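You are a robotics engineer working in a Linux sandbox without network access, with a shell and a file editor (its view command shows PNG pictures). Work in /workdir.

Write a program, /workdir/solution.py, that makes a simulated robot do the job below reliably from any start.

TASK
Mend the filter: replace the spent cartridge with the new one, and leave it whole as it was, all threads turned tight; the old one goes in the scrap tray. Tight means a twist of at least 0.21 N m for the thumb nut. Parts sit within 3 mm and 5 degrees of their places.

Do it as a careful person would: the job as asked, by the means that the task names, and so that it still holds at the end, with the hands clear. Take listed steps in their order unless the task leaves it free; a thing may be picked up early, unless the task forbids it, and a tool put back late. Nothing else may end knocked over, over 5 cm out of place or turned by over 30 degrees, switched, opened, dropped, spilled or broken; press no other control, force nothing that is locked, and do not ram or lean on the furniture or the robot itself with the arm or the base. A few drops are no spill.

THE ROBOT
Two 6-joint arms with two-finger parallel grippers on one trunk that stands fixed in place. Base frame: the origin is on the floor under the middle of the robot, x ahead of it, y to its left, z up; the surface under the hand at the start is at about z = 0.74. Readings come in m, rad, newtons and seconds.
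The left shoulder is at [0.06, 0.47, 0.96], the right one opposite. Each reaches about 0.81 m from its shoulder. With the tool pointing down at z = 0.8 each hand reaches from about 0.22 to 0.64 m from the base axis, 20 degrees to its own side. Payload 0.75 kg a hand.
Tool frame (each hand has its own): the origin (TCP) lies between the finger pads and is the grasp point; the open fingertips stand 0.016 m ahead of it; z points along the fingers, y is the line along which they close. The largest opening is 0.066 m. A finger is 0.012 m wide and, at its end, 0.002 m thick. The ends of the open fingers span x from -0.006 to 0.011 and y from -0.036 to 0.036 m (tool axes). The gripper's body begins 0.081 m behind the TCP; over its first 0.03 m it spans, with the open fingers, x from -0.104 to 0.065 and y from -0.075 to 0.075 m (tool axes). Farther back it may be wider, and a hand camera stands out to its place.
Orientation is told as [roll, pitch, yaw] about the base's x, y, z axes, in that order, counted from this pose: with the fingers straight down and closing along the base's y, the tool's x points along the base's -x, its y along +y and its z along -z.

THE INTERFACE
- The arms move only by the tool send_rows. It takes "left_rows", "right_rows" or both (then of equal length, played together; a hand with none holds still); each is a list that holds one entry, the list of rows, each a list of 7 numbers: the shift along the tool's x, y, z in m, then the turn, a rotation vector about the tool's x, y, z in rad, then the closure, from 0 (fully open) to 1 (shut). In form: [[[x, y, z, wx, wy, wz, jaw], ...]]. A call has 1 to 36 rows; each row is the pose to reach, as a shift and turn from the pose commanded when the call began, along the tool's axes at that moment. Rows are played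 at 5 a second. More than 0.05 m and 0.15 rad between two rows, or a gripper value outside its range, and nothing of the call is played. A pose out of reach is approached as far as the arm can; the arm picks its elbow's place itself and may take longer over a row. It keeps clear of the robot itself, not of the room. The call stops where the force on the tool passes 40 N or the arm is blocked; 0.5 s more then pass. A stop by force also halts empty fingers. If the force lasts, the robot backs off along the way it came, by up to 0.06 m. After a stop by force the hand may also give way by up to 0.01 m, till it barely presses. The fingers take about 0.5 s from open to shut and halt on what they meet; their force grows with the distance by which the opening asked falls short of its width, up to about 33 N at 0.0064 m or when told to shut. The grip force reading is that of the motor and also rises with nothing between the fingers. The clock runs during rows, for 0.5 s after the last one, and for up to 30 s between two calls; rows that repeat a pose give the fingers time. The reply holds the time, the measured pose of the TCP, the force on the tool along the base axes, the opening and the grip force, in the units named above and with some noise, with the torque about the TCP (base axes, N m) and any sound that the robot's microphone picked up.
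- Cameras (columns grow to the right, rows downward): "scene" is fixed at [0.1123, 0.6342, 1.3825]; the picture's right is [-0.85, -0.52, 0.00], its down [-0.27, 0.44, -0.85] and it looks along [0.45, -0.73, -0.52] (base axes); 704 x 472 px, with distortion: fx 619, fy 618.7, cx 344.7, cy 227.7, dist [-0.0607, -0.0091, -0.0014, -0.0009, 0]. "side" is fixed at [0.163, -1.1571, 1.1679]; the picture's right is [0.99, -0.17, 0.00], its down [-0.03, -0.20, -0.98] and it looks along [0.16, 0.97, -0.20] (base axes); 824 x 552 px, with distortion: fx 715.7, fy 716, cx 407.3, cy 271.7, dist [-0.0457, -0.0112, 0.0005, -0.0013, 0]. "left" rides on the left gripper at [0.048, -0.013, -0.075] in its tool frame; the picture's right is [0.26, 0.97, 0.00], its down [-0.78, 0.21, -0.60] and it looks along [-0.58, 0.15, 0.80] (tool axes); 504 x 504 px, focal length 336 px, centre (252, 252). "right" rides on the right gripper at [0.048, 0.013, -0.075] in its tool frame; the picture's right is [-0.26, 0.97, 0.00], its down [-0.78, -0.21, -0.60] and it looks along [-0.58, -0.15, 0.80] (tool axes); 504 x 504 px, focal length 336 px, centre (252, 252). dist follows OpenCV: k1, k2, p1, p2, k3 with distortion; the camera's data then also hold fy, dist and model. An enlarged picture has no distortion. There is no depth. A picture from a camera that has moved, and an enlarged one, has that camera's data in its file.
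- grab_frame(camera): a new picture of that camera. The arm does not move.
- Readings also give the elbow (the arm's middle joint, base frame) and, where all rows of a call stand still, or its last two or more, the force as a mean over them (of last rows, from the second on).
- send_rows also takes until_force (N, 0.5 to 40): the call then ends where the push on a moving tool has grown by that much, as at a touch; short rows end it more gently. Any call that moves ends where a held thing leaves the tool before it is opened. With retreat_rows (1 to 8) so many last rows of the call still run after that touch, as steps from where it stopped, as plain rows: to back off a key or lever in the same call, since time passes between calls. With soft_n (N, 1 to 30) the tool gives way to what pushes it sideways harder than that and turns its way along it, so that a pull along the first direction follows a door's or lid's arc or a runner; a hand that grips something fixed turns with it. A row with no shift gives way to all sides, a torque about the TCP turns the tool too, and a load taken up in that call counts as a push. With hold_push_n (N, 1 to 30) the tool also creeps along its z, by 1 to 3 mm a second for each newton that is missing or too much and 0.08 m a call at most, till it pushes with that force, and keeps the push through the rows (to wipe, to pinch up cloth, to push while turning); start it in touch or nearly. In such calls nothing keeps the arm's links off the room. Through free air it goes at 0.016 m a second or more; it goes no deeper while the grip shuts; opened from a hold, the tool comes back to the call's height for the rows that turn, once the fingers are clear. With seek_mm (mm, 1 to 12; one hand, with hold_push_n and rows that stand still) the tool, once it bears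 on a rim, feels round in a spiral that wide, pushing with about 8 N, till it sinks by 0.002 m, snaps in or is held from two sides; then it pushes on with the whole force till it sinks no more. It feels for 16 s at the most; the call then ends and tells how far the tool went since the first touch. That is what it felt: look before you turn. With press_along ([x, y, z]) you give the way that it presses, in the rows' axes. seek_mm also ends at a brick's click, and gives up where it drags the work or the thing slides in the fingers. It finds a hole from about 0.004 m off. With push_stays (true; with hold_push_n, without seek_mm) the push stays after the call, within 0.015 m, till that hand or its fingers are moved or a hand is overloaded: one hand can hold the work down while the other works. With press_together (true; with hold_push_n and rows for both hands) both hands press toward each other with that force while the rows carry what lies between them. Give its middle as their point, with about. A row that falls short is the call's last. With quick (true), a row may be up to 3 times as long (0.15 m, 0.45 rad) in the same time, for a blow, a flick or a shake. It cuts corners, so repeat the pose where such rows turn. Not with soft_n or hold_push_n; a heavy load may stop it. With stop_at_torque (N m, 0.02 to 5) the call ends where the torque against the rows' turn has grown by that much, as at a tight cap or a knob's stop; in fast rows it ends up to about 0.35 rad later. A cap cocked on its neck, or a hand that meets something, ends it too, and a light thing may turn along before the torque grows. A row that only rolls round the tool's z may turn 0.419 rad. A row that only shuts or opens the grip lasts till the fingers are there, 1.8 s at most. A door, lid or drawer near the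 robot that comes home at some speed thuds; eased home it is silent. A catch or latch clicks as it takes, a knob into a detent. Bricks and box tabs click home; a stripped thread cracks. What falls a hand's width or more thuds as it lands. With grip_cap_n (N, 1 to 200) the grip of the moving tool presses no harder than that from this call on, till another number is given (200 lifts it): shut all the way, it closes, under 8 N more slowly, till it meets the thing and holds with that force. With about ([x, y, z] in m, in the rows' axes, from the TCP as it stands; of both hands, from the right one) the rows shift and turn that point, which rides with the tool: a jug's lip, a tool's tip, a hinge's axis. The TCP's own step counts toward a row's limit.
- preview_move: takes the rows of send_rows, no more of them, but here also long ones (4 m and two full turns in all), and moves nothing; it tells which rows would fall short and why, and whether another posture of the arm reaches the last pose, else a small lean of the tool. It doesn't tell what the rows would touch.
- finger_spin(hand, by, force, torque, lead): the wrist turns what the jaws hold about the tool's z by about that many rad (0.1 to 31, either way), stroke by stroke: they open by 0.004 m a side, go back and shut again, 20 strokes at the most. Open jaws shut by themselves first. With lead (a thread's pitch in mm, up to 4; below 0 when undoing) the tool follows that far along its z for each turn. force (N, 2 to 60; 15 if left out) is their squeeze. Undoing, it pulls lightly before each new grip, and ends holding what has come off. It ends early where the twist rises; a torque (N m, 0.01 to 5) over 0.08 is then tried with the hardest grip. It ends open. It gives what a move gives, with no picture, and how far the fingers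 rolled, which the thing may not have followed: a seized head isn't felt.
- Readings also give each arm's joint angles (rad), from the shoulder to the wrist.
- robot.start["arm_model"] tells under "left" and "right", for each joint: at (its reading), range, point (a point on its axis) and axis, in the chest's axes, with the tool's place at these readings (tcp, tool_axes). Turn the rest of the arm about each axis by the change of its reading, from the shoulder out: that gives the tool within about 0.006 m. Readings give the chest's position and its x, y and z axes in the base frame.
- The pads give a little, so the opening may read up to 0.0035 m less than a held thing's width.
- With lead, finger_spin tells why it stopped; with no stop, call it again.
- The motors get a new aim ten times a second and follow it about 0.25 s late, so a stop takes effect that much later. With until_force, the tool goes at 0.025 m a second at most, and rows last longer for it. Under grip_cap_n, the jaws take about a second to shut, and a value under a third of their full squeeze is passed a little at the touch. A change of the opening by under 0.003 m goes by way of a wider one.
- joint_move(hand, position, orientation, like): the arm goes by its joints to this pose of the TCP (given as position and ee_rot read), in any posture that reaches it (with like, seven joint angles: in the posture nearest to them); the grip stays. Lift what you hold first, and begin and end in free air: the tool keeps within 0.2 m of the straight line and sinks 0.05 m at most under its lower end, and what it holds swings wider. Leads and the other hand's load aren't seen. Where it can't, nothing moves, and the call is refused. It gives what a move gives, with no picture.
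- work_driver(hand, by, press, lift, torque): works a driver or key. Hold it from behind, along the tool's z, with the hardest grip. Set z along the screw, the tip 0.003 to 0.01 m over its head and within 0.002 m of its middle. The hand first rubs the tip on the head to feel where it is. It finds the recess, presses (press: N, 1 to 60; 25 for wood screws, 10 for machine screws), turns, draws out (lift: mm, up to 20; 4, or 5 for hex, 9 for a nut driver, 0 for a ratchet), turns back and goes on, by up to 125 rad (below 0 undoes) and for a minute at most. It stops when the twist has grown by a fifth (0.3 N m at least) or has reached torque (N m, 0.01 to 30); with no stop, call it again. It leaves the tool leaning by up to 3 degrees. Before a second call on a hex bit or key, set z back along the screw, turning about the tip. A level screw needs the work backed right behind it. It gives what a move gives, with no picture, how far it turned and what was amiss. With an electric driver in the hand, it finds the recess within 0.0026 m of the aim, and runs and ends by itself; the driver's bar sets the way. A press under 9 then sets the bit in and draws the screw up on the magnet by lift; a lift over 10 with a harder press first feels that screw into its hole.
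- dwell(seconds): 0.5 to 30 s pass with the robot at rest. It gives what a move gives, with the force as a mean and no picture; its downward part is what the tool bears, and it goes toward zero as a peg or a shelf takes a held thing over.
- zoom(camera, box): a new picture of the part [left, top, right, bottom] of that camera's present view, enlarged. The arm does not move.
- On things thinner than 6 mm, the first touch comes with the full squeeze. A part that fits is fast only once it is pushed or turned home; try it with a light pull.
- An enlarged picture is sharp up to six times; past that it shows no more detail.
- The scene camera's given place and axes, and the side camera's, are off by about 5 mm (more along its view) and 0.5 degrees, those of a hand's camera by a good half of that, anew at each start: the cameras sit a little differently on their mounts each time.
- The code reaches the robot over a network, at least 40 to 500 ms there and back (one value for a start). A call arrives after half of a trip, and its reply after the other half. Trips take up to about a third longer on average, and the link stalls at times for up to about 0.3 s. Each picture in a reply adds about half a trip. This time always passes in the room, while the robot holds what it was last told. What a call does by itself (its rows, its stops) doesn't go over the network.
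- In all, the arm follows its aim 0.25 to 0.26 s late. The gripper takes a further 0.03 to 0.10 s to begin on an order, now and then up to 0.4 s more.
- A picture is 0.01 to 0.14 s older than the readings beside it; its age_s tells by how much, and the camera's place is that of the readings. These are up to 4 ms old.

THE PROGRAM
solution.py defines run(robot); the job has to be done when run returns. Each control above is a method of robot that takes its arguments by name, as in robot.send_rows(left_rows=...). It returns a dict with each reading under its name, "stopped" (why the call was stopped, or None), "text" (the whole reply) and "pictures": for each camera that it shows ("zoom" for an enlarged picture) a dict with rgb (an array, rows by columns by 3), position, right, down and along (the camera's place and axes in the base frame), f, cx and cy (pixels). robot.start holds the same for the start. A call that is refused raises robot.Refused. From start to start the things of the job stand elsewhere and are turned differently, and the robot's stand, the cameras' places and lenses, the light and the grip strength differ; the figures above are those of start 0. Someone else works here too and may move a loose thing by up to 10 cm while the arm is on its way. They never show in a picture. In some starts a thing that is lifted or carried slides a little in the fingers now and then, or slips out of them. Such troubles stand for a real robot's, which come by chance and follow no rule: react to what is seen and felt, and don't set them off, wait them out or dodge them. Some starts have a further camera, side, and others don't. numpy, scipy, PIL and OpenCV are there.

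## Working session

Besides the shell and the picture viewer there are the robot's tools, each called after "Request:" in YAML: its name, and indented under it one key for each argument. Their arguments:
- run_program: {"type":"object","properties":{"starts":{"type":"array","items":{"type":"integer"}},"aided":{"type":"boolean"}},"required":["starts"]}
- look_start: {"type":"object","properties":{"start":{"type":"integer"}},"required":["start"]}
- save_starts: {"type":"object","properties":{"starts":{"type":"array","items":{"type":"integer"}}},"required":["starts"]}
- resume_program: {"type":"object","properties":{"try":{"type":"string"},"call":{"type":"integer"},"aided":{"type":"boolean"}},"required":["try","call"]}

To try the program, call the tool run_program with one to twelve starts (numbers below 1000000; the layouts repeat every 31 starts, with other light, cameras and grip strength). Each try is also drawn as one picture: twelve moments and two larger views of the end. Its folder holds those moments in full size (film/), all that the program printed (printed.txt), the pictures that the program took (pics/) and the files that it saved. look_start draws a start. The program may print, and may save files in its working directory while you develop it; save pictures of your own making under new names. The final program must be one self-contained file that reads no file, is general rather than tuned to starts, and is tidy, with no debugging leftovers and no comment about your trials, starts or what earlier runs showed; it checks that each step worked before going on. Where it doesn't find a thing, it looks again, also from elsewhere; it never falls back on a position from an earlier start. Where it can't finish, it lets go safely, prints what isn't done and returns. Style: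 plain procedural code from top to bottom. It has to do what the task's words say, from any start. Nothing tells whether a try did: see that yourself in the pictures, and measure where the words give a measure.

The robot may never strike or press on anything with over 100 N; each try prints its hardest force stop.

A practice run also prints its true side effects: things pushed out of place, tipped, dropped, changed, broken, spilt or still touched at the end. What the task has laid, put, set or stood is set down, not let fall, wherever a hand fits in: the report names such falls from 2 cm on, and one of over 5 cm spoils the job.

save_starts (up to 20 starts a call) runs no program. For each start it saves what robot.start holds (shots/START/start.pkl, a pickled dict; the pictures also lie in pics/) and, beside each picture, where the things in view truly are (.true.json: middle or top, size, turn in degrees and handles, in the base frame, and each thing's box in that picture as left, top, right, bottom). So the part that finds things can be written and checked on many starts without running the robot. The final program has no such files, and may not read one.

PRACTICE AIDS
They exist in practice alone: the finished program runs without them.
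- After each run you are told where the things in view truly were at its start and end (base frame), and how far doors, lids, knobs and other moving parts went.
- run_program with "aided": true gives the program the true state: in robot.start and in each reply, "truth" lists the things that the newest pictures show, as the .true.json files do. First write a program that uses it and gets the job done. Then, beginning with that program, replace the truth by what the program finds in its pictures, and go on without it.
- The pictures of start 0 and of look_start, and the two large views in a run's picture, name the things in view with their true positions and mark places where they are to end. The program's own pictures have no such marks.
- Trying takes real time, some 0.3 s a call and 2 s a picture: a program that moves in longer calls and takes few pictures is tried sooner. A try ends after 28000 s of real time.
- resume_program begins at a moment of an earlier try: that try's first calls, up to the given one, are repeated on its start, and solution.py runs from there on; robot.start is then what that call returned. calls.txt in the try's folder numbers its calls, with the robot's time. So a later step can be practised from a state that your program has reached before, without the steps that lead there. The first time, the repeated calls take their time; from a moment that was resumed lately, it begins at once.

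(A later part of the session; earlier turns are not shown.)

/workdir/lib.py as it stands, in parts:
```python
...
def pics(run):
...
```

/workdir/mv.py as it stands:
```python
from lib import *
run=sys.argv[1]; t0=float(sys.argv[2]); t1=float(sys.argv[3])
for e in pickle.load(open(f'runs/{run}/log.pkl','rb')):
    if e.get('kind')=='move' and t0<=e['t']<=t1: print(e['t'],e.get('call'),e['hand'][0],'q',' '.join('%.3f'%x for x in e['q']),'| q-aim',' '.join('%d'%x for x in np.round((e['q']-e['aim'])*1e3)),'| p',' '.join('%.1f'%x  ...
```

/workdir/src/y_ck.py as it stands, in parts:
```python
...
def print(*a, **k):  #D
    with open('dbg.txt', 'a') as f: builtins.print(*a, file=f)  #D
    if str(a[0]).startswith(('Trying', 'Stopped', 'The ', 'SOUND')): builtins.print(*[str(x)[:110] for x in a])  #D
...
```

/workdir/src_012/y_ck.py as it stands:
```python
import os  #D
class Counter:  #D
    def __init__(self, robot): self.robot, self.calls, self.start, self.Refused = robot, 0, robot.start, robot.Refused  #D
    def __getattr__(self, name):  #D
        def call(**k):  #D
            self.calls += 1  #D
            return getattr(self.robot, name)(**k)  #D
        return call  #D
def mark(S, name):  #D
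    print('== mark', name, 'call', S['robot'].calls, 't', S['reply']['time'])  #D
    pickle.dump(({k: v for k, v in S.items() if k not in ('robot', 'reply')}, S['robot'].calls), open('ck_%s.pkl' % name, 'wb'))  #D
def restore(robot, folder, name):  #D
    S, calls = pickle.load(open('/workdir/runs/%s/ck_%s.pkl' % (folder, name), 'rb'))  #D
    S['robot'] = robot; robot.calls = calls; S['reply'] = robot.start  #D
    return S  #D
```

```bash
cd /workdir && export OPENBLAS_NUM_THREADS=1; cat > tr.py <<'EOF'
from lib import *
run=sys.argv[1]; names=sys.argv[2:] ; last={}
for e in pickle.load(open(f'runs/{run}/log.pkl','rb')):
    if e.get('kind')=='truth' and any(n in e['name'] for n in names):
        v=(np.round(np.array(e['centre'])*1e3).astype(int).tolist(),e['tilt'])
        if e['name'] not in last or np.abs(np.array(v[0])-last[e['name']][0]).max()>2 or abs(v[1]-last[e['name']][1])>2: print(e['t'],e['call'],e['name'],v); last[e['name']]=v
EOF
echo "--4"; grep -n -B14 -A8 "STOP" runs/015_start4/dbg.txt | cut -c1-210; python3 tr.py 015_start4 bell; echo "--2"; grep -B8 -A12 "STOP.*left the tool" runs/015_start2/dbg.txt | cut -c1-250; python3 tr.py 015_start2 spent bell
```

```text
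--4
119-  candidate new [716.0, 381.0, 740.0] 0.66
120-  see new [-0.7, -0.6, 1.4, -5.3, 1.1] match 0.10 344
121-  candidate new [666.4, 374.3, 740.0] 0.66
122-  see new [-19.5, -8.3, -4.9, 1.6, -13.7] match 0.12 344
123-spot [-129.8, 64.7, -0.0] margins [15.0, 159.2, 362.3, 15.0, 119.3, 166.7, 24.6]
124-  hand left fix [-0.6, 0.8, 1.5, -2.4, -0.8, -4.9] match 0.56 433
125-  see bell [-0.8, 1.0, 1.3, 1.9, 1.3] match 0.59 226
126-  see bell [0.1, -0.1, 0.5, 0.3, 0.8] match 0.57 194
127-      TRUE bell [-1.0, 0.0, 82.0] yaw -90.0 tilt 0 mine-true [-0.0, 0.5, 1.8] t 172.5
128-  grip bell [-0.7, -0.3, 0.1, -1.0, 2.1] match 0.58 169 w 0.0567
129-      TRUE bell [0.0, 0.0, 216.0] yaw -90.0 tilt 0 mine-true [-1.0, 1.2, 2.2] t 175.9
130-  grip bell [-0.1, 0.2, 0.3, 0.3, 0.0] match 0.63 169 w 0.0567
131-      TRUE bell [-128.0, 63.0, 217.0] yaw -95.0 tilt 0 mine-true [-1.9, 0.3, 1.1] t 179.0
132-  ground table 10 0.8
133:STOP stopped in row 10 (left hand): the held thing left the tool; the commanded pose is now the measured one 181.7
134-Trying again: stopped in row 10 (left hand): the held thing left the tool; the commanded pose is now the measured one
135-   truth [('new cartridge', [0.478, 0.342, 0.787], 0), ('filter bell', [0.273, 0.413, 0.029], 90), ('thumb nut', [0.35, 0.244, 0.75], 0), ('spent cartridge', [0.483, 0.07, 0.817], 0), ('scrap tray', [0.473,
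136-  hand left fix [0.1, 0.1, 0.2, -0.4, -0.7, 1.3] match 0.60 413
137-  see bell [-6.0, -3.8, -2.0, -4.3, -1.5] match 0.19 233
138-   truth [('new cartridge', [0.478, 0.342, 0.787], 0), ('filter bell', [0.272, 0.413, 0.029], 90), ('thumb nut', [0.35, 0.244, 0.75], 0), ('spent cartridge', [0.483, 0.07, 0.817], 0), ('scrap tray', [0.473,
139-  candidate bell [380.0, -565.0, 740.0] 0.59
140-  see bell [-7.4, 2.9, -0.9, -1.3, -31.4] match 0.20 238
141-  candidate bell [410.0, -565.0, 740.0] 0.53
1.3 1 filter bell ([483, 70, 822], 0)
175.9 100 filter bell ([483, 70, 956], 0)
179.0 102 filter bell ([355, 133, 957], 0)
181.7 104 filter bell ([273, 413, 29], 90)
--2
  candidate tray [430.0, -142.5, 740.0] 0.99
  candidate tray [430.0, -230.0, 740.0] 0.58
  candidate tray [427.5, -177.5, 740.0] 0.94
  hand right fix [-2.8, -1.8, 0.3, 12.4, 8.1, -3.3] match 0.59 408
  see spent [1.0, -2.8, 1.2, 7.1, -11.2] match 0.70 252
  see spent [-0.2, -0.1, 0.3, 6.3, -10.0] match 0.71 253
  see spent [0.0, -0.6, 0.1, 3.9, -8.0] match 0.70 273
      TRUE spent [0.0, 0.0, 77.0] yaw -90.0 tilt 0 mine-true [0.3, -3.2, 1.6] t 235.2
STOP stopped in row 10 (right hand): the held thing left the tool; the commanded pose is now the measured one 237.9
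Trying again: stopped in row 10 (right hand): the held thing left the tool; the commanded pose is now the measured one
   truth [('new cartridge', [0.303, 0.061, 0.787], 0), ('filter bell', [0.448, 0.239, 0.792], 0), ('thumb nut', [0.352, 0.276, 0.75], 0), ('spent cartridge', [0.433, 0.07, 0.817], 0), ('scrap tray', [0.423, -0.145, 0.754], 0)]
  hand right fix [2.0, 0.0, 0.2, -1.5, -5.9, -5.3] match 0.45 306
  see spent [0.4, 0.1, -1.6, 11.1, -5.6] match 0.70 278
   truth [('new cartridge', [0.303, 0.061, 0.787], 0), ('filter bell', [0.448, 0.239, 0.792], 0), ('thumb nut', [0.352, 0.276, 0.75], 0), ('spent cartridge', [0.433, 0.07, 0.817], 0), ('scrap tray', [0.423, -0.145, 0.754], 0)]
  candidate tray [426.3, -143.7, 740.0] 0.98
  candidate tray [440.0, -235.0, 740.0] 0.51
  candidate tray [430.0, -175.0, 740.0] 0.95
  candidate tray [427.5, -85.0, 740.0] 0.52
  hand right fix [-1.6, -0.9, -0.9, 5.1, 3.3, 2.4] match 0.60 405
  see spent [0.8, -2.6, 1.1, 10.1, -10.8] match 0.71 250
  see spent [0.2, -0.6, 0.1, 9.4, -10.2] match 0.68 272
1.7 1 filter bell ([433, 70, 822], 0)
1.7 1 spent cartridge ([433, 70, 817], 0)
189.8 96 filter bell ([433, 70, 956], 0)
193.8 98 filter bell ([448, 239, 956], 0)
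197.5 100 filter bell ([448, 240, 815], 0)
200.6 102 filter bell ([447, 239, 792], 0)
273.9 144 spent cartridge ([434, 70, 953], 0)
278.0 146 spent cartridge ([424, -125, 952], 1)
281.6 148 spent cartridge ([423, -123, 814], 1)
284.8 150 spent cartridge ([422, -123, 791], 1)
347.8 184 filter bell ([519, 237, 792], 0)
386.2 207 filter bell ([518, 236, 958], 0)
390.5 209 filter bell ([435, 69, 957], 0)
393.5 211 filter bell ([436, 70, 920], 0)
396.6 213 filter bell ([436, 70, 902], 0)
399.3 214 filter bell ([436, 72, 850], 0)
404.3 217 filter bell ([434, 70, 831], 1)
410.2 221 filter bell ([434, 70, 835], 0)
414.7 223 filter bell ([434, 70, 822], 0)
```

```bash
cd /workdir && export OPENBLAS_NUM_THREADS=1; python3 mv.py 015_start4 172 184; python3 mv.py 015_start2 233 240; grep -n "" runs/015_start4/calls.txt | sed -n 100,106p; python3 - <<'EOF'
from lib import *
P=pics('015_start4'); print([(n,p['name']) for n,p in P.items()][18:32])
EOF
ls runs/015_start4/film; cat runs/015_start4/printed.txt
```

```text
172.5 99 l q 0.749 0.739 1.113 0.024 1.060 0.030 | q-aim 1 19 6 -1 4 5 | p 477.4 77.1 865.8 | F -0 -0 0 w 0.0567 
175.9 100 l q 0.748 0.698 0.733 0.024 1.484 0.027 | q-aim 0 27 0 -2 7 1 | p 478.1 77.4 1000.0 | F -2 2 -2 w 0.0567 
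179.0 102 l q 0.843 0.154 1.600 0.026 1.156 0.028 | q-aim 2 20 6 1 -1 4 | p 349.1 139.6 999.7 | F 1 -0 -1 w 0.0567 
181.7 104 l q 0.843 0.301 1.841 0.023 0.782 0.026 | q-aim 0 16 7 0 1 0 | p 346.6 143.2 872.7 | F 0 -0 -3 w 0.0000 stopped in row 10 (left hand): the held thing left the tool;
183.3 106 l q 0.843 0.300 1.836 0.023 0.790 0.026 | q-aim 0 14 2 0 9 0 | p 347.1 142.8 874.6 | F 0 -0 -3 w 0.0659 
235.2 122 r q 0.995 0.857 1.032 -0.082 0.696 0.105 | q-aim 0 25 8 3 7 -4 | p 431.9 48.5 848.6 | F -1 -1 -0 w 0.0449 
237.9 123 r q 0.992 0.774 0.873 -0.073 0.934 0.092 | q-aim 0 24 10 0 2 0 | p 434.2 48.2 941.0 | F 1 2 1 w 0.0000 stopped in row 10 (right hand): the held thing left the tool
100:100 175.9 s send_rows
101:101 175.9 s grab_frame
102:102 179.0 s send_rows
103:103 179.1 s grab_frame
104:104 181.7 s send_rows
105:105 181.7 s grab_frame
106:106 183.3 s send_rows
[(19, 'left nut'), (20, 'survey'), (21, 'survey'), (22, 'survey'), (23, 'locate'), (24, 'bell'), (25, 'bell'), (26, 'grip'), (27, 'grip'), (28, 'mishap'), (29, 'locate'), (30, 'on rod?'), (31, 'survey'), (32, 'survey')]
00_0s.png
01_15s.png
02_29s.png
03_50s.png
04_70s.png
05_90s.png
06_104s.png
07_125s.png
08_153s.png
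09_182s.png
10_204s.png
11_239s.png
Trying again: stopped in row 10 (left hand): the held thing left the tool; the commanded pose is now the measured one
Stopped: the filter bell was not found. Not done: take the bell off, put the spent cartridge in the scrap tray
```

View /workdir/runs/015_start4/film.png

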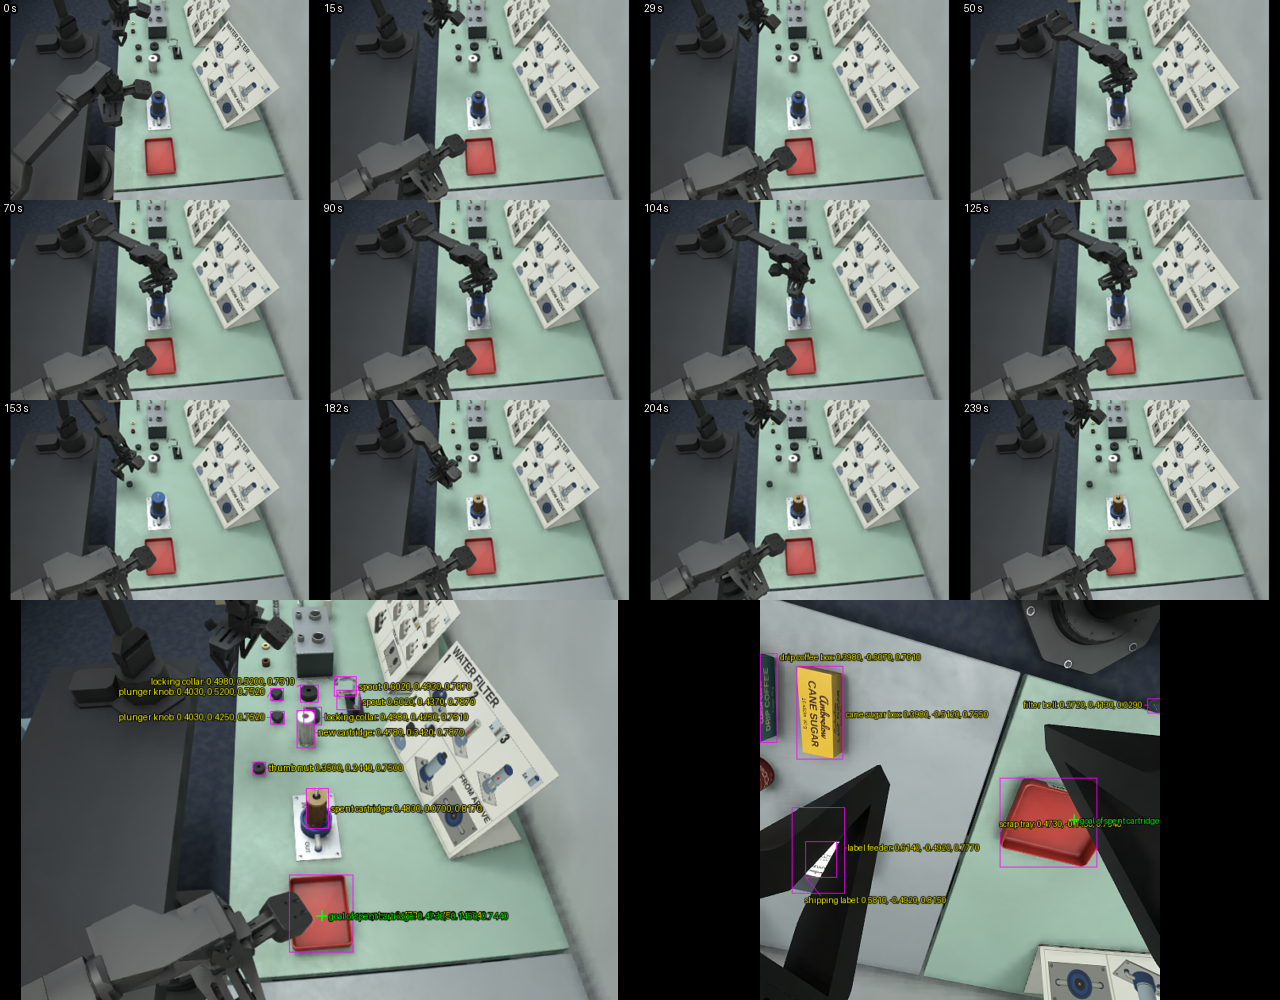

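```bash
cd /workdir; wc -l src/*; cat src/a_head.py src/y_ck.py src/z_dbg.py src/b_arm.py
```

```text
   84 src/a_head.py
  216 src/b_arm.py
  204 src/c_see.py
  128 src/d_shapes.py
  200 src/e_look.py
  292 src/f_hand.py
  173 src/g_job.py
   23 src/y_ck.py
   21 src/z_dbg.py
 1341 total
"""Replace the cartridge of the water filter.

The nut and the bell are taken off and stood on the table, the spent cartridge is set in the
scrap tray, and the new cartridge, the bell and the nut go on in that order. The arms' readings
are corrected by fitting the outline of the filter in the hand cameras, which also show how a
part sits in the fingers. Lengths are in metres, angles in radians.
"""
import cv2
import numpy as np
from scipy.spatial.transform import Rotation
import pickle  #D

HANDS = ('left', 'right')
OTHER = {'left': 'right', 'right': 'left'}
TABLE = 0.74
UP = np.array([0.0, 0.0, 1.0])
DOWN = np.diag([-1.0, 1.0, -1.0])
NAMES = {'base': 'filter', 'nut': 'thumb nut', 'bell': 'filter bell', 'spent': 'spent cartridge',
         'new': 'new cartridge', 'tray': 'scrap tray'}


class Unfinished(Exception):
    """The job cannot be carried further."""


class Mishap(Exception):
    """A step went wrong in a way that another try may mend."""


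# ---------------------------------------------------------------- poses

def turn(vector):
    return Rotation.from_rotvec(vector).as_matrix()


def turn_vector(matrix):
    return Rotation.from_matrix(matrix).as_rotvec()


def pose(position, rotation=np.eye(3)):
    T = np.eye(4)
    T[:3, :3], T[:3, 3] = rotation, position
    return T


def inverse(T):
    return pose(-T[:3, :3].T @ T[:3, 3], T[:3, :3].T)


def apply(T, points):
    return points @ T[:3, :3].T + T[:3, 3]


def nudge(x):
    return pose(x[:3], turn(x[3:]))


def between(A, B):
    """The shift and turn that lead from pose A to pose B, in A's axes."""
    D = inverse(A) @ B
    return np.r_[D[:3, 3], turn_vector(D[:3, :3])]


def shifted(T, shift):
    return pose(T[:3, 3] + shift, T[:3, :3])


def at_height(T, z):
    return shifted(T, UP * (z - T[2, 3]))


def lean(T):
    return np.arccos(np.clip(T[2, 2], -1, 1))


def gap(a, b):
    return np.hypot(a[0] - b[0], a[1] - b[1])


def nearest_rotation(columns):
    U, _, V = np.linalg.svd(np.array(columns).T)
    return U @ V


import os, builtins  #D
def print(*a, **k):  #D
    with open('dbg.txt', 'a') as f: builtins.print(*a, file=f)  #D
    if str(a[0]).startswith(('Trying', 'Stopped', 'The ', 'SOUND')): builtins.print(*[str(x)[:110] for x in a])  #D
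class Counter:  #D
    def __init__(self, robot): self.robot, self.calls, self.start, self.Refused, self.t = robot, 0, robot.start, robot.Refused, 0  #D
    def __getattr__(self, name):  #D
        def call(**k):  #D
            self.calls += 1  #D
            r = getattr(self.robot, name)(**k)  #D
            self.t = r.get('time', self.t)  #D
            for t in r.get('truth', []):  #D
                if t['name'] in ('new cartridge', 'scrap tray', 'filter bell', 'thumb nut', 'spent cartridge', 'leaflet'):  #D
                    LOG.append(dict(kind='truth', t=self.t, call=self.calls, name=t['name'], centre=t['centre'], tilt=t.get('tilt'), yaw=t.get('yaw')))  #D
            return r  #D
        return call  #D
def mark(S, name):  #D
    print('== mark', name, 'call', S['robot'].calls, 't', S['reply']['time'])  #D
    pickle.dump(({k: v for k, v in S.items() if k not in ('robot', 'reply')}, S['robot'].calls), open('ck_%s.pkl' % name, 'wb'))  #D
def restore(robot, folder, name):  #D
    S, calls = pickle.load(open('/workdir/runs/%s/ck_%s.pkl' % (folder, name), 'rb'))  #D
    S['robot'] = robot; robot.calls = calls; S['reply'] = robot.start  #D
    return S  #D
LOG = []  #D
def show(S, picture, name):  #D
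    im = picture['rgb'][:, :, ::-1].copy()  #D
    im = cv2.resize(im, None, fx=1.5, fy=1.5, interpolation=cv2.INTER_CUBIC)  #D
    for k, uv in enumerate(picture.get('marks', [])):  #D
        for u, v in uv: cv2.circle(im, (int(((u + .5) * 1.5 - .5) * 16), int(((v + .5) * 1.5 - .5) * 16)), 14, [(0, 255, 255), (255, 0, 255), (0, 0, 255)][k % 3], -1, cv2.LINE_AA, 4)  #D
    S['n'] = S.get('n', 0) + 1  #D
    cv2.putText(im, '%d %s' % (S['n'], name), (5, 20), 0, 0.7, (0, 0, 255), 2)  #D
    cv2.imwrite('d%03d.jpg' % S['n'], im)  #D
    LOG.append(dict(kind='pic', n=S['n'], name=name, pic={k: (cv2.imencode('.png', v)[1] if k in ('rgb', 'masked') else v) for k, v in picture.items() if k not in ('image', 'marks')}, things={k: v.copy() for k, v in S['at'].items()}))  #D
def truth(S, name):  #D
    for t in S['reply'].get('truth', []):  #D
        if t['name'] == name: return t['centre'], 'yaw', t['yaw'], 'tilt', t['tilt']  #D
def mm(x): return np.round(np.array(x) * 1000, 1).tolist()  #D
def tell(S, name):  #D
    t = truth(S, NAMES[name])  #D
    if t and 'base' in S['at']:  #D
        S['true base'] = S.get('true base', [x['centre'] for x in S['robot'].start.get('truth', []) if x['name'] == 'filter bell'][:1] or [[0, 0]])  #D
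        mine = apply(S['at'][name], UP * SHAPES[name]['height'] / 2) - S['at']['base'][:3, 3]  #D
        true = np.array(t[0]) - np.r_[S['true base'][0][:2], TABLE]  #D
        print('      TRUE', name, mm(true), 'yaw', t[2], 'tilt', t[4], 'mine-true', mm(mine - true), 't', S['reply']['time'], flush=True)  #D
# ---------------------------------------------------------------- arms

JOINTS = [0, 1, 3, 4, 5, 6]
FRICTION = np.array([3.0, 14.0, 7.0, 3.0, 4.0, 3.0]) * 1e-3    # half the dead band of each joint
GIVE = np.array([0.0, 36.0, 24.0, 15.0, 15.0, 0.0]) * 1e-3      # each joint's sag per metre of lever
OPENING = 0.066
REACH = 0.598       # from shoulder to wrist
SAFE_HEIGHT = TABLE + 0.2


def make_arm(start, hand):
    model, chest = start['arm_model'][hand], np.array(start['chest position'])
    axes = np.array(model['axis'])[JOINTS]
    return {'at': np.array(model['at'])[JOINTS], 'range': np.array(model['range'])[JOINTS],
            'points': np.array(model['point'])[JOINTS] + chest,
            'axes': axes / np.linalg.norm(axes, axis=1, keepdims=True),
            'tool': pose(np.array(model['tcp']) + chest, nearest_rotation(model['tool_axes'])),
            'spin': np.sign(axes[5] @ model['tool_axes'][2]),
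            'error': np.zeros(9), 'mount': np.eye(4), 'jaw': 0.0, 'holds': None, 'astray': True}


def forward(arm, q):
    """The tool's pose and the Jacobian at joint angles q."""
    T, axes, points = np.eye(4), [], []
    for axis, point, angle in zip(arm['axes'], arm['points'], q - arm['at']):
        axes.append(T[:3, :3] @ axis)
        points.append(apply(T, point))
        R = cv2.Rodrigues(axis * angle)[0]
        T = T @ pose(point - R @ point, R)
    T = T @ arm['tool']
    return T, np.vstack([np.cross(axes, T[:3, 3] - np.array(points)).T, np.array(axes).T])


def miss(goal, T):
    return np.r_[goal[:3, 3] - T[:3, 3], turn_vector(goal[:3, :3] @ T[:3, :3].T)]


def backward(arm, goal, q):
    """Joint angles near q for a pose; the forearm is kept from rolling where the wrist is straight."""
    weight = np.r_[1, 1, 1, 0.1, 0.1, 0.1]
    keep = np.diag([0, 0, 0, 1e-6, 0, 0])
    q = q.copy()
    for _ in range(40):
        T, J = forward(arm, q)
        J = J * weight[:, None]
        step = np.linalg.solve(J.T @ J + keep + 1e-6 * np.eye(6),
                               J.T @ (miss(goal, T) * weight) - keep @ q)
        q += step * min(1.0, 0.3 / (np.abs(step).max() + 1e-12))
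        q[2] = max(q[2], 0.25)
        if np.abs(step).max() < 1e-5:
            break
    return q


def true_pose(arm, q=None, error=None):
    q = arm['q'] if q is None else q
    error = arm['error'] if error is None else error
    return shifted(forward(arm, q + error[:6])[0], error[6:])


def joints_for(arm, goal, q):
    offsets, shift = arm['error'][:6], arm['error'][6:]
    return backward(arm, shifted(goal, -shift), q + offsets) - offsets


def note(S, reply):
    """Keeps the readings of a reply; the joint angles are sharpened with the finer tool pose."""
    for hand in HANDS:
        arm = S[hand]
        q = np.array(reply[hand + '_joint angles'])[JOINTS]
        read = pose(reply[hand + '_position'],
                    Rotation.from_euler('xyz', reply[hand + '_ee_rot']).as_matrix() @ DOWN)
        T, J = forward(arm, q)
        weight = np.r_[4, 4, 4, 1, 1, 1]
        J = J * weight[:, None]
        arm['q'] = q + np.linalg.solve(J.T @ J + np.eye(6), J.T @ (miss(read, T) * weight))
        arm['read'] = read
        arm['width'] = reply[hand + '_gripper_width']
        arm['wrench'] = np.r_[reply.get(hand + '_mean force', reply[hand + '_force']),
                              reply[hand + '_torque']]
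        if arm['holds']:
            S['at'][arm['holds']] = true_pose(arm) @ arm['grip']
    S['reply'] = reply  #D
    return reply


def sag(arm, q):
    return -GIVE * forward(arm, q)[1][2]


def heading(arm, position):
    away = position[..., :2] - arm['points'][1, :2]
    return np.arctan2(away[..., 1], away[..., 0])


def tool_pose(arm, position, tilt):
    """The tool at a position, pointing down and leaning away from its shoulder by tilt."""
    return pose(position, turn(UP * heading(arm, position)) @ turn([0, -tilt, 0]) @ DOWN)


def stretch(arm, T):
    """How far the wrist is from the shoulder with the tool at T."""
    return np.linalg.norm(T[:3, 3] - 0.2 * T[:3, 2] - arm['error'][6:] - arm['points'][1])


def least_tilt(arm, position):
    """The least tilt with which the arm reaches a position with some ease."""
    return next((tilt for tilt in np.arange(0, 1.3, 0.01)
                 if stretch(arm, tool_pose(arm, position, tilt)) < REACH - 0.012), 1.3)


def within_reach(arm, T, pivot):
    """The pose T, leant about a pivot by as little as brings it within reach."""
    sideways = turn(UP * heading(arm, T[:3, 3]))[:, 1]
    for extra in np.arange(0, 1.0, 0.004):
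        leant = pose(pivot, turn(-extra * sideways)) @ pose(-pivot) @ T
        if stretch(arm, leant) < REACH:
            break
    return leant


def swing(S, hand, T):
    """Goes to a pose by the joints. After that the commanded pose is known."""
    arm = S[hand]
    angles = Rotation.from_matrix(T[:3, :3] @ DOWN).as_euler('xyz')
    aim = backward(arm, T, arm['q'])
    note(S, S['robot'].joint_move(hand=hand, position=T[:3, 3].tolist(), orientation=angles.tolist(),
                                  like=np.insert(aim, 2, 0.0).tolist()))
    arm.update(command=T, aim=aim, astray=False)


def send(S, hand, rows, **options):
    """Sends rows and keeps track of the commanded pose. Returns the reason for a stop, or None."""
    arm = S[hand]
    reply = note(S, S['robot'].send_rows(**{hand + '_rows': [np.array(rows).tolist()]}, **options))
    if reply['stopped']:
        print('STOP', reply['stopped'], reply['time'])  #D
        arm.update(command=forward(arm, arm['q'] - sag(arm, arm['q']))[0], astray=True)
    else:
        arm.update(command=arm['command'] @ nudge(np.array(rows[-1][:6])), jaw=rows[-1][6])
    arm['aim'] = backward(arm, arm['command'], arm['q'])
    LOG.append(dict(kind='move', hand=hand, q=arm['q'], aim=arm['aim'], w=arm['wrench'], t=reply['time'], stopped=reply['stopped'], holds=arm['holds'], tcp=true_pose(arm), call=S['robot'].calls, width=arm['width'], text=reply['text'] if reply['stopped'] or 'sound' in reply['text'] else ''))  #D
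    if 'sound' in reply['text']: print('SOUND', reply.get('sound'), reply['time'])  #D
    return reply['stopped']


def follow(S, hand, path):
    """Takes the joints along a path, leading each by its friction, and leaves them at rest."""
    arm = S[hand]
    path = np.array([arm['q']] + path)
    leads = np.clip(np.diff(path, axis=0) / 4e-4, -1, 1) * FRICTION
    aims = [q - sag(arm, q) + lead for q, lead in zip(path, [leads[0], *leads])]
    poses, last = [], arm['command']
    for q in aims + [aims[-1], aims[-1], aims[-1] - leads[-1]]:
        step = between(last, forward(arm, q)[0])
        count = int(max(np.linalg.norm(step[:3]) / 0.047, np.linalg.norm(step[3:]) / 0.14)) + 1
        poses += [last @ nudge(step * k / count) for k in range(1, count + 1)]
        last = poses[-1]
    for first in range(0, len(poses), 36):
        stopped = send(S, hand, [[*between(arm['command'], T), arm['jaw']] for T in poses[first:first + 36]])
        if stopped:
            raise Mishap(stopped)


def move(S, hand, *goals, pace=0.03):
    """Moves the true tool in straight lines through the goals, by at most pace a row."""
    arm = S[hand]
    T, q, path = true_pose(arm), arm['q'], []
    for goal in goals:
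        step = between(T, goal)
        count = int(max(np.linalg.norm(step[:3]) / pace, np.linalg.norm(step[3:]) / 0.11)) + 1
        for k in range(1, count + 1):
            waypoint = T @ nudge(step * k / count)
            q = joints_for(arm, within_reach(arm, waypoint, waypoint[:3, 3]), q)
            path.append(q)
        T = goal
    follow(S, hand, path)


def settle(S, hand, goal, within=0.0015, tries=3):
    """Repeats a move until the readings agree with the goal; its height may be twice as far off."""
    for _ in range(tries):
        if np.linalg.norm((goal - true_pose(S[hand]))[:3, 3] * [1, 1, 0.5]) < within:
            break
        move(S, hand, goal, pace=0.012)


def travel(S, hand, goal):
    """Takes a hand to a pose by a way that leads over everything on the table."""
    arm = S[hand]
    here = true_pose(arm)
    height = SAFE_HEIGHT + (SHAPES[arm['holds']]['pad'] if arm['holds'] else 0)
    ways = [at_height(T, height) for T in (here, goal) if T[2, 3] < height]
    if arm['astray'] or abs(arm['aim'][5]) > 1.0:
        move(S, hand, at_height(here, max(here[2, 3], height)))
        above = arm['read'][:3, 3] + 0.02 * UP
        swing(S, hand, tool_pose(arm, above, least_tilt(arm, above) + 0.1))
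        ways = [at_height(goal, max(goal[2, 3], height))]
    elif gap(here[:3, 3], goal[:3, 3]) < 0.03:
        ways = []
    move(S, hand, *ways, goal)


def set_jaw(S, hand, jaw):
    send(S, hand, [[0, 0, 0, 0, 0, 0, jaw]] * 3)
    S[hand]['jaw'] = jaw


def roll_to(S, hand, angle, step=0.41, **options):
    """Rolls the wrist to an angle; greater is clockwise from behind. Returns the reason for a stop."""
    arm = S[hand]
    way = angle - arm['spin'] * arm['aim'][5]
    angles = np.linspace(0, way, int(abs(way) / step) + 2)[1:]
    return send(S, hand, [[0, 0, 0, 0, 0, a, arm['jaw']] for a in angles], **options)
```

```bash
cd /workdir; cat src/e_look.py
```

```text
# ---------------------------------------------------------------- looking

# Doubt about an arm's six joint offsets and its shift, before and after it has first seen the filter.
FIRST_DOUBT = np.array([0.012, 0.012, 0.012, 0.03, 0.03, 0.045, 0.015, 0.015, 0.003])
LATER_DOUBT = np.array([0.003, 0.003, 0.003, 0.008, 0.008, 0.008, 0.002, 0.002, 0.002])


def calibrate_mount(S, hand):
    """Finds from the open fingers how the camera really sits on the hand."""
    arm = S[hand]
    picture = prepare(S['robot'].grab_frame(camera=hand)['pictures'][hand])
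    T, match, _ = fit(picture, arm['read'], finger_shape(), np.diag([0.003] * 3 + [0.002] * 3), tries=4)
    print('mount', hand, mm(between(arm['read'], T)), round(match, 2))  #D
    if match > arm.get('mount match', 0.4):
        arm['mount'], arm['mount match'] = inverse(T) @ arm['read'], match
    return match


def mask(picture, corners):
    """Rules out what lies behind the hull of some points, given in the camera's frame."""
    hull = cv2.convexHull(np.clip(project(picture, corners), -3e4, 3e4).astype(np.int32))
    cv2.fillConvexPoly(picture['masked'], hull, 1)
    cv2.polylines(picture['masked'], [hull], True, 1, 5)


def photo(S, hand):
    """A picture from a hand, with the camera's corrected pose and the fingers masked."""
    arm = S[hand]
    picture = prepare(S['robot'].grab_frame(camera=hand)['pictures'][hand])
    picture['on tool'] = arm['mount'] @ inverse(forward(arm, arm['q'])[0]) @ picture['pose']
    picture['pose'] = true_pose(arm) @ picture['on tool']
    for side in (1, -1):
        corners = (FINGER_HULL + [0, (arm['width'] - OPENING) / 2, 0]) * [1, side, 1]
        mask(picture, apply(inverse(picture['on tool']), corners))
    return picture


def mask_load(S, hand, picture):
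    """The picture with the part that the hand holds, if any, masked too."""
    name = S[hand]['holds']
    if name:
        corners = np.vstack([ring(SHAPES[name]['radius'] + 0.003, z, 16) for z in (0, SHAPES[name]['height'])])
        mask(picture, apply(inverse(picture['pose']) @ S['at'][name], corners))
    return picture


def covers(S, *ignored):
    """What may hide an edge: the solids of all known things but the ignored ones."""
    return [(T, SHAPES[name]['solids']) for name, T in S['at'].items() if name not in ignored]


def locate_hand(S, hand, picture, doubt=LATER_DOUBT):
    """Corrects the arm's error from where the filter shows in its picture. Tells whether it did."""
    arm, base = S[hand], S['at']['base']

    def apparent(error):
        return picture['pose'] @ inverse(true_pose(arm, error=error) @ picture['on tool']) @ base

    A = np.stack([between(base, apparent(arm['error'] + e)) / 1e-5 for e in 1e-5 * np.eye(9)], 1) * doubt
    T, match, count = fit(picture, base, assembled(S['mounted']), np.linalg.cholesky(A @ A.T),
                          covers(S, 'base', *S['mounted']), tries=5 if doubt is FIRST_DOUBT else 2)
    before = true_pose(arm)  #D
    good = match > 0.33 and count > 100
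    if good:
        for _ in range(3):
            arm['error'] = arm['error'] + doubt * (np.linalg.pinv(A) @ between(apparent(arm['error']), T))
        picture['pose'] = true_pose(arm) @ picture['on tool']
    print('  hand', hand, 'fix', mm(miss(true_pose(arm), before)), 'match %.2f' % match, count); show(S, picture, 'locate')  #D
    return good


def outlook(arm, angle):
    """A pose high over the table, turned by angle from straight ahead toward the robot's middle."""
    shoulder = arm['points'][1]
    ahead = np.array([np.cos(angle), -np.sign(shoulder[1]) * np.sin(angle), 0])
    return tool_pose(arm, shoulder * [1, 1, 0] + 0.3 * ahead + UP * (TABLE + 0.29), -0.15)


def sight(S, hand, tilt, doubt=LATER_DOUBT):
    """Brings an empty hand to a view of the filter and corrects the arm's error there."""
    arm, foot = S[hand], S['at']['base'][:3, 3]
    ahead = turn(UP * heading(arm, foot))[:, 0]
    for back, height in ((0.04, 0.2), (0.09, 0.24), (0.14, 0.22)):
        back += 0.05 * (doubt is FIRST_DOUBT) + 0.9 * height * np.tan(min(tilt, 0.7))
        travel(S, hand, tool_pose(arm, foot - back * ahead + UP * height, min(tilt, 0.7)))
        if locate_hand(S, hand, photo(S, hand), doubt):
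            return
    raise Unfinished('the %s hand cannot make out the filter' % hand)


def spot_filter(S, picture):
    """Takes the filter's place from a picture, if it shows there."""
    spread = np.diag([0.008, 0.008, 0.004, 0.025, 0.025, 0.15])
    fits = [fit(picture, pose(place, turn(UP * yaw)), assembled(S['mounted']), spread, tries=1)
            for place, _ in candidates(picture, 'base', count=2) for yaw in np.arange(-1.2, 1.8, 0.4)]
    T, match, count = max(fits, key=lambda result: result[1] * result[2], default=(None, 0, 0))
    print('filter', T if T is None else mm(T[:3, 3]), round(match, 2), count)  #D
    if match < 0.38 or count < 200:
        return False
    eye, ray = picture['pose'][:3, 3], T[:3, 3] - picture['pose'][:3, 3]
    S['at']['base'] = pose(eye + ray * (TABLE - eye[2]) / ray[2], turn(UP * np.arctan2(T[1, 0], T[0, 0])))
    for name, z in S['mounted'].items():
        S['at'][name] = shifted(S['at']['base'], UP * z)
    return True


def find_filter(S):
    if spot_filter(S, prepare(S['robot'].grab_frame(camera='scene')['pictures']['scene'])):
        return
    for hand in HANDS:
        for angle in (0.6, 1.0, 0.2):
            travel(S, hand, outlook(S[hand], angle))
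            if spot_filter(S, photo(S, hand)):
                return
        park(S, hand)
    raise Unfinished('the filter was not found')


def measure(S, picture, name, expected, doubt):
    """The pose of a part that stands within about doubt of where it is expected, and its match."""
    spread = np.diag([doubt, doubt, 0.003, 0.015, 0.015, 1e-4])
    T, match, count = fit(picture, expected, SHAPES[name], spread, covers(S, name), tries=2)
    print('  see', name, mm(miss(T, expected))[:5], 'match %.2f' % match, count)  #D
    off = between(expected, T)
    if match < 0.36 or count < 40 or abs(off[2]) > 0.012 or np.linalg.norm(off[3:]) > 0.1:
        return None, 0.0
    return pose(T[:3, 3]), match


def spot_thing(S, pictures, name):
    """Takes the place of a thing that stands on the table from the picture that shows it best."""
    allowed = np.linalg.norm(GRID - S['at']['base'][:3, 3], axis=2) > 0.05
    if name == 'nut':
        allowed &= np.linalg.norm((GRID - S['at'][name][:3, 3])[..., :2], axis=2) < 0.13
    finds = []
    for picture in pictures:
        for place, score in candidates(picture, name, allowed):
            print('  candidate', name, mm(place), round(score, 2))  #D
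            if name == 'tray':
                finds += [(score, pose(place))] * int(score > 0.8)
            else:
                T, match = measure(S, picture, name, pose(place), 0.006)
                finds += [(match * score, T)] * int(match > 0.47)
    if finds:
        S['at'][name] = at_height(max(finds, key=lambda found: found[0])[1], TABLE)
    return bool(finds)


def survey(S, hand, angles=(1.0, 0.6, 0.2)):
    """Looks over a hand's side of the table and notes where it is bare. Returns the pictures."""
    pictures = []
    for angle in angles:
        travel(S, hand, outlook(S[hand], angle))
        pictures.append(mask_load(S, hand, photo(S, hand)))
        show(S, pictures[-1], 'survey')  #D
    S[hand]['bare'] = np.any([on_grid(p, colour_maps(p)['table'], 0, 0.0) > 0.5 for p in pictures], 0)
    return pictures


def find(S, hand, name):
    """Finds a thing on the table anew, with this hand's camera or else with the other's."""
    for angles in ((1.0, 0.6, 0.2), (0.0, 0.4, 0.8, 1.2)):
        if spot_thing(S, survey(S, hand, angles), name):
            return
        park(S, hand)
        found = spot_thing(S, survey(S, OTHER[hand], angles), name)
        park(S, OTHER[hand])
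        if found:
            return
    raise Unfinished('the %s was not found' % NAMES[name])


def park(S, hand):
    travel(S, hand, outlook(S[hand], 0.5))


def free_spot(S, hand, needs):
    """A bare place within the hand's reach that keeps the needed distances from other things."""
    arm, foot = S[hand], S['at']['base'][:3, 3]
    bare = cv2.morphologyEx(arm['bare'].astype(np.uint8), cv2.MORPH_CLOSE, np.ones((3, 3), np.uint8))
    room = cv2.distanceTransform(bare, cv2.DIST_L2, 5) * GRID_STEP
    span = np.linalg.norm(GRID[..., :2] - arm['points'][1, :2], axis=2)
    margins = [1.5 * (room - 0.065), span - 0.28, 3 * (0.56 - span)]
    margins += [np.linalg.norm((GRID - S['at'][name][:3, 3])[..., :2], axis=2) - need for name, need in needs.items()]
    score = np.minimum(np.min(margins, 0), 0.015) - 0.05 * np.linalg.norm(GRID - foot, axis=2)
    best = np.unravel_index(score.argmax(), score.shape)
    print('spot', mm(GRID[best] - foot), 'margins', mm([m[best] for m in margins])); LOG.append(dict(kind='bare', hand=hand, bare=arm['bare'].copy(), spot=GRID[best], needs=needs, things={k: v.copy() for k, v in S['at'].items()}))  #D
    if room[best] < 0.04:
        raise Unfinished('there is no free place on the table')
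    return GRID[best]


def ground_is(picture, place, colour, radius):
    """Whether all that a picture shows of the ground round a place has the colour."""
    shares = on_grid(picture, colour_maps(picture)[colour], 0, -1.0)
    shares = shares[(np.linalg.norm((GRID - place)[..., :2], axis=2) < radius) & (shares >= 0)]
    print('  ground', colour, len(shares), round(float(shares.mean()), 2) if len(shares) else None)  #D
    return np.sum(shares < 0.5) <= 3 + 0.1 * len(shares)
```

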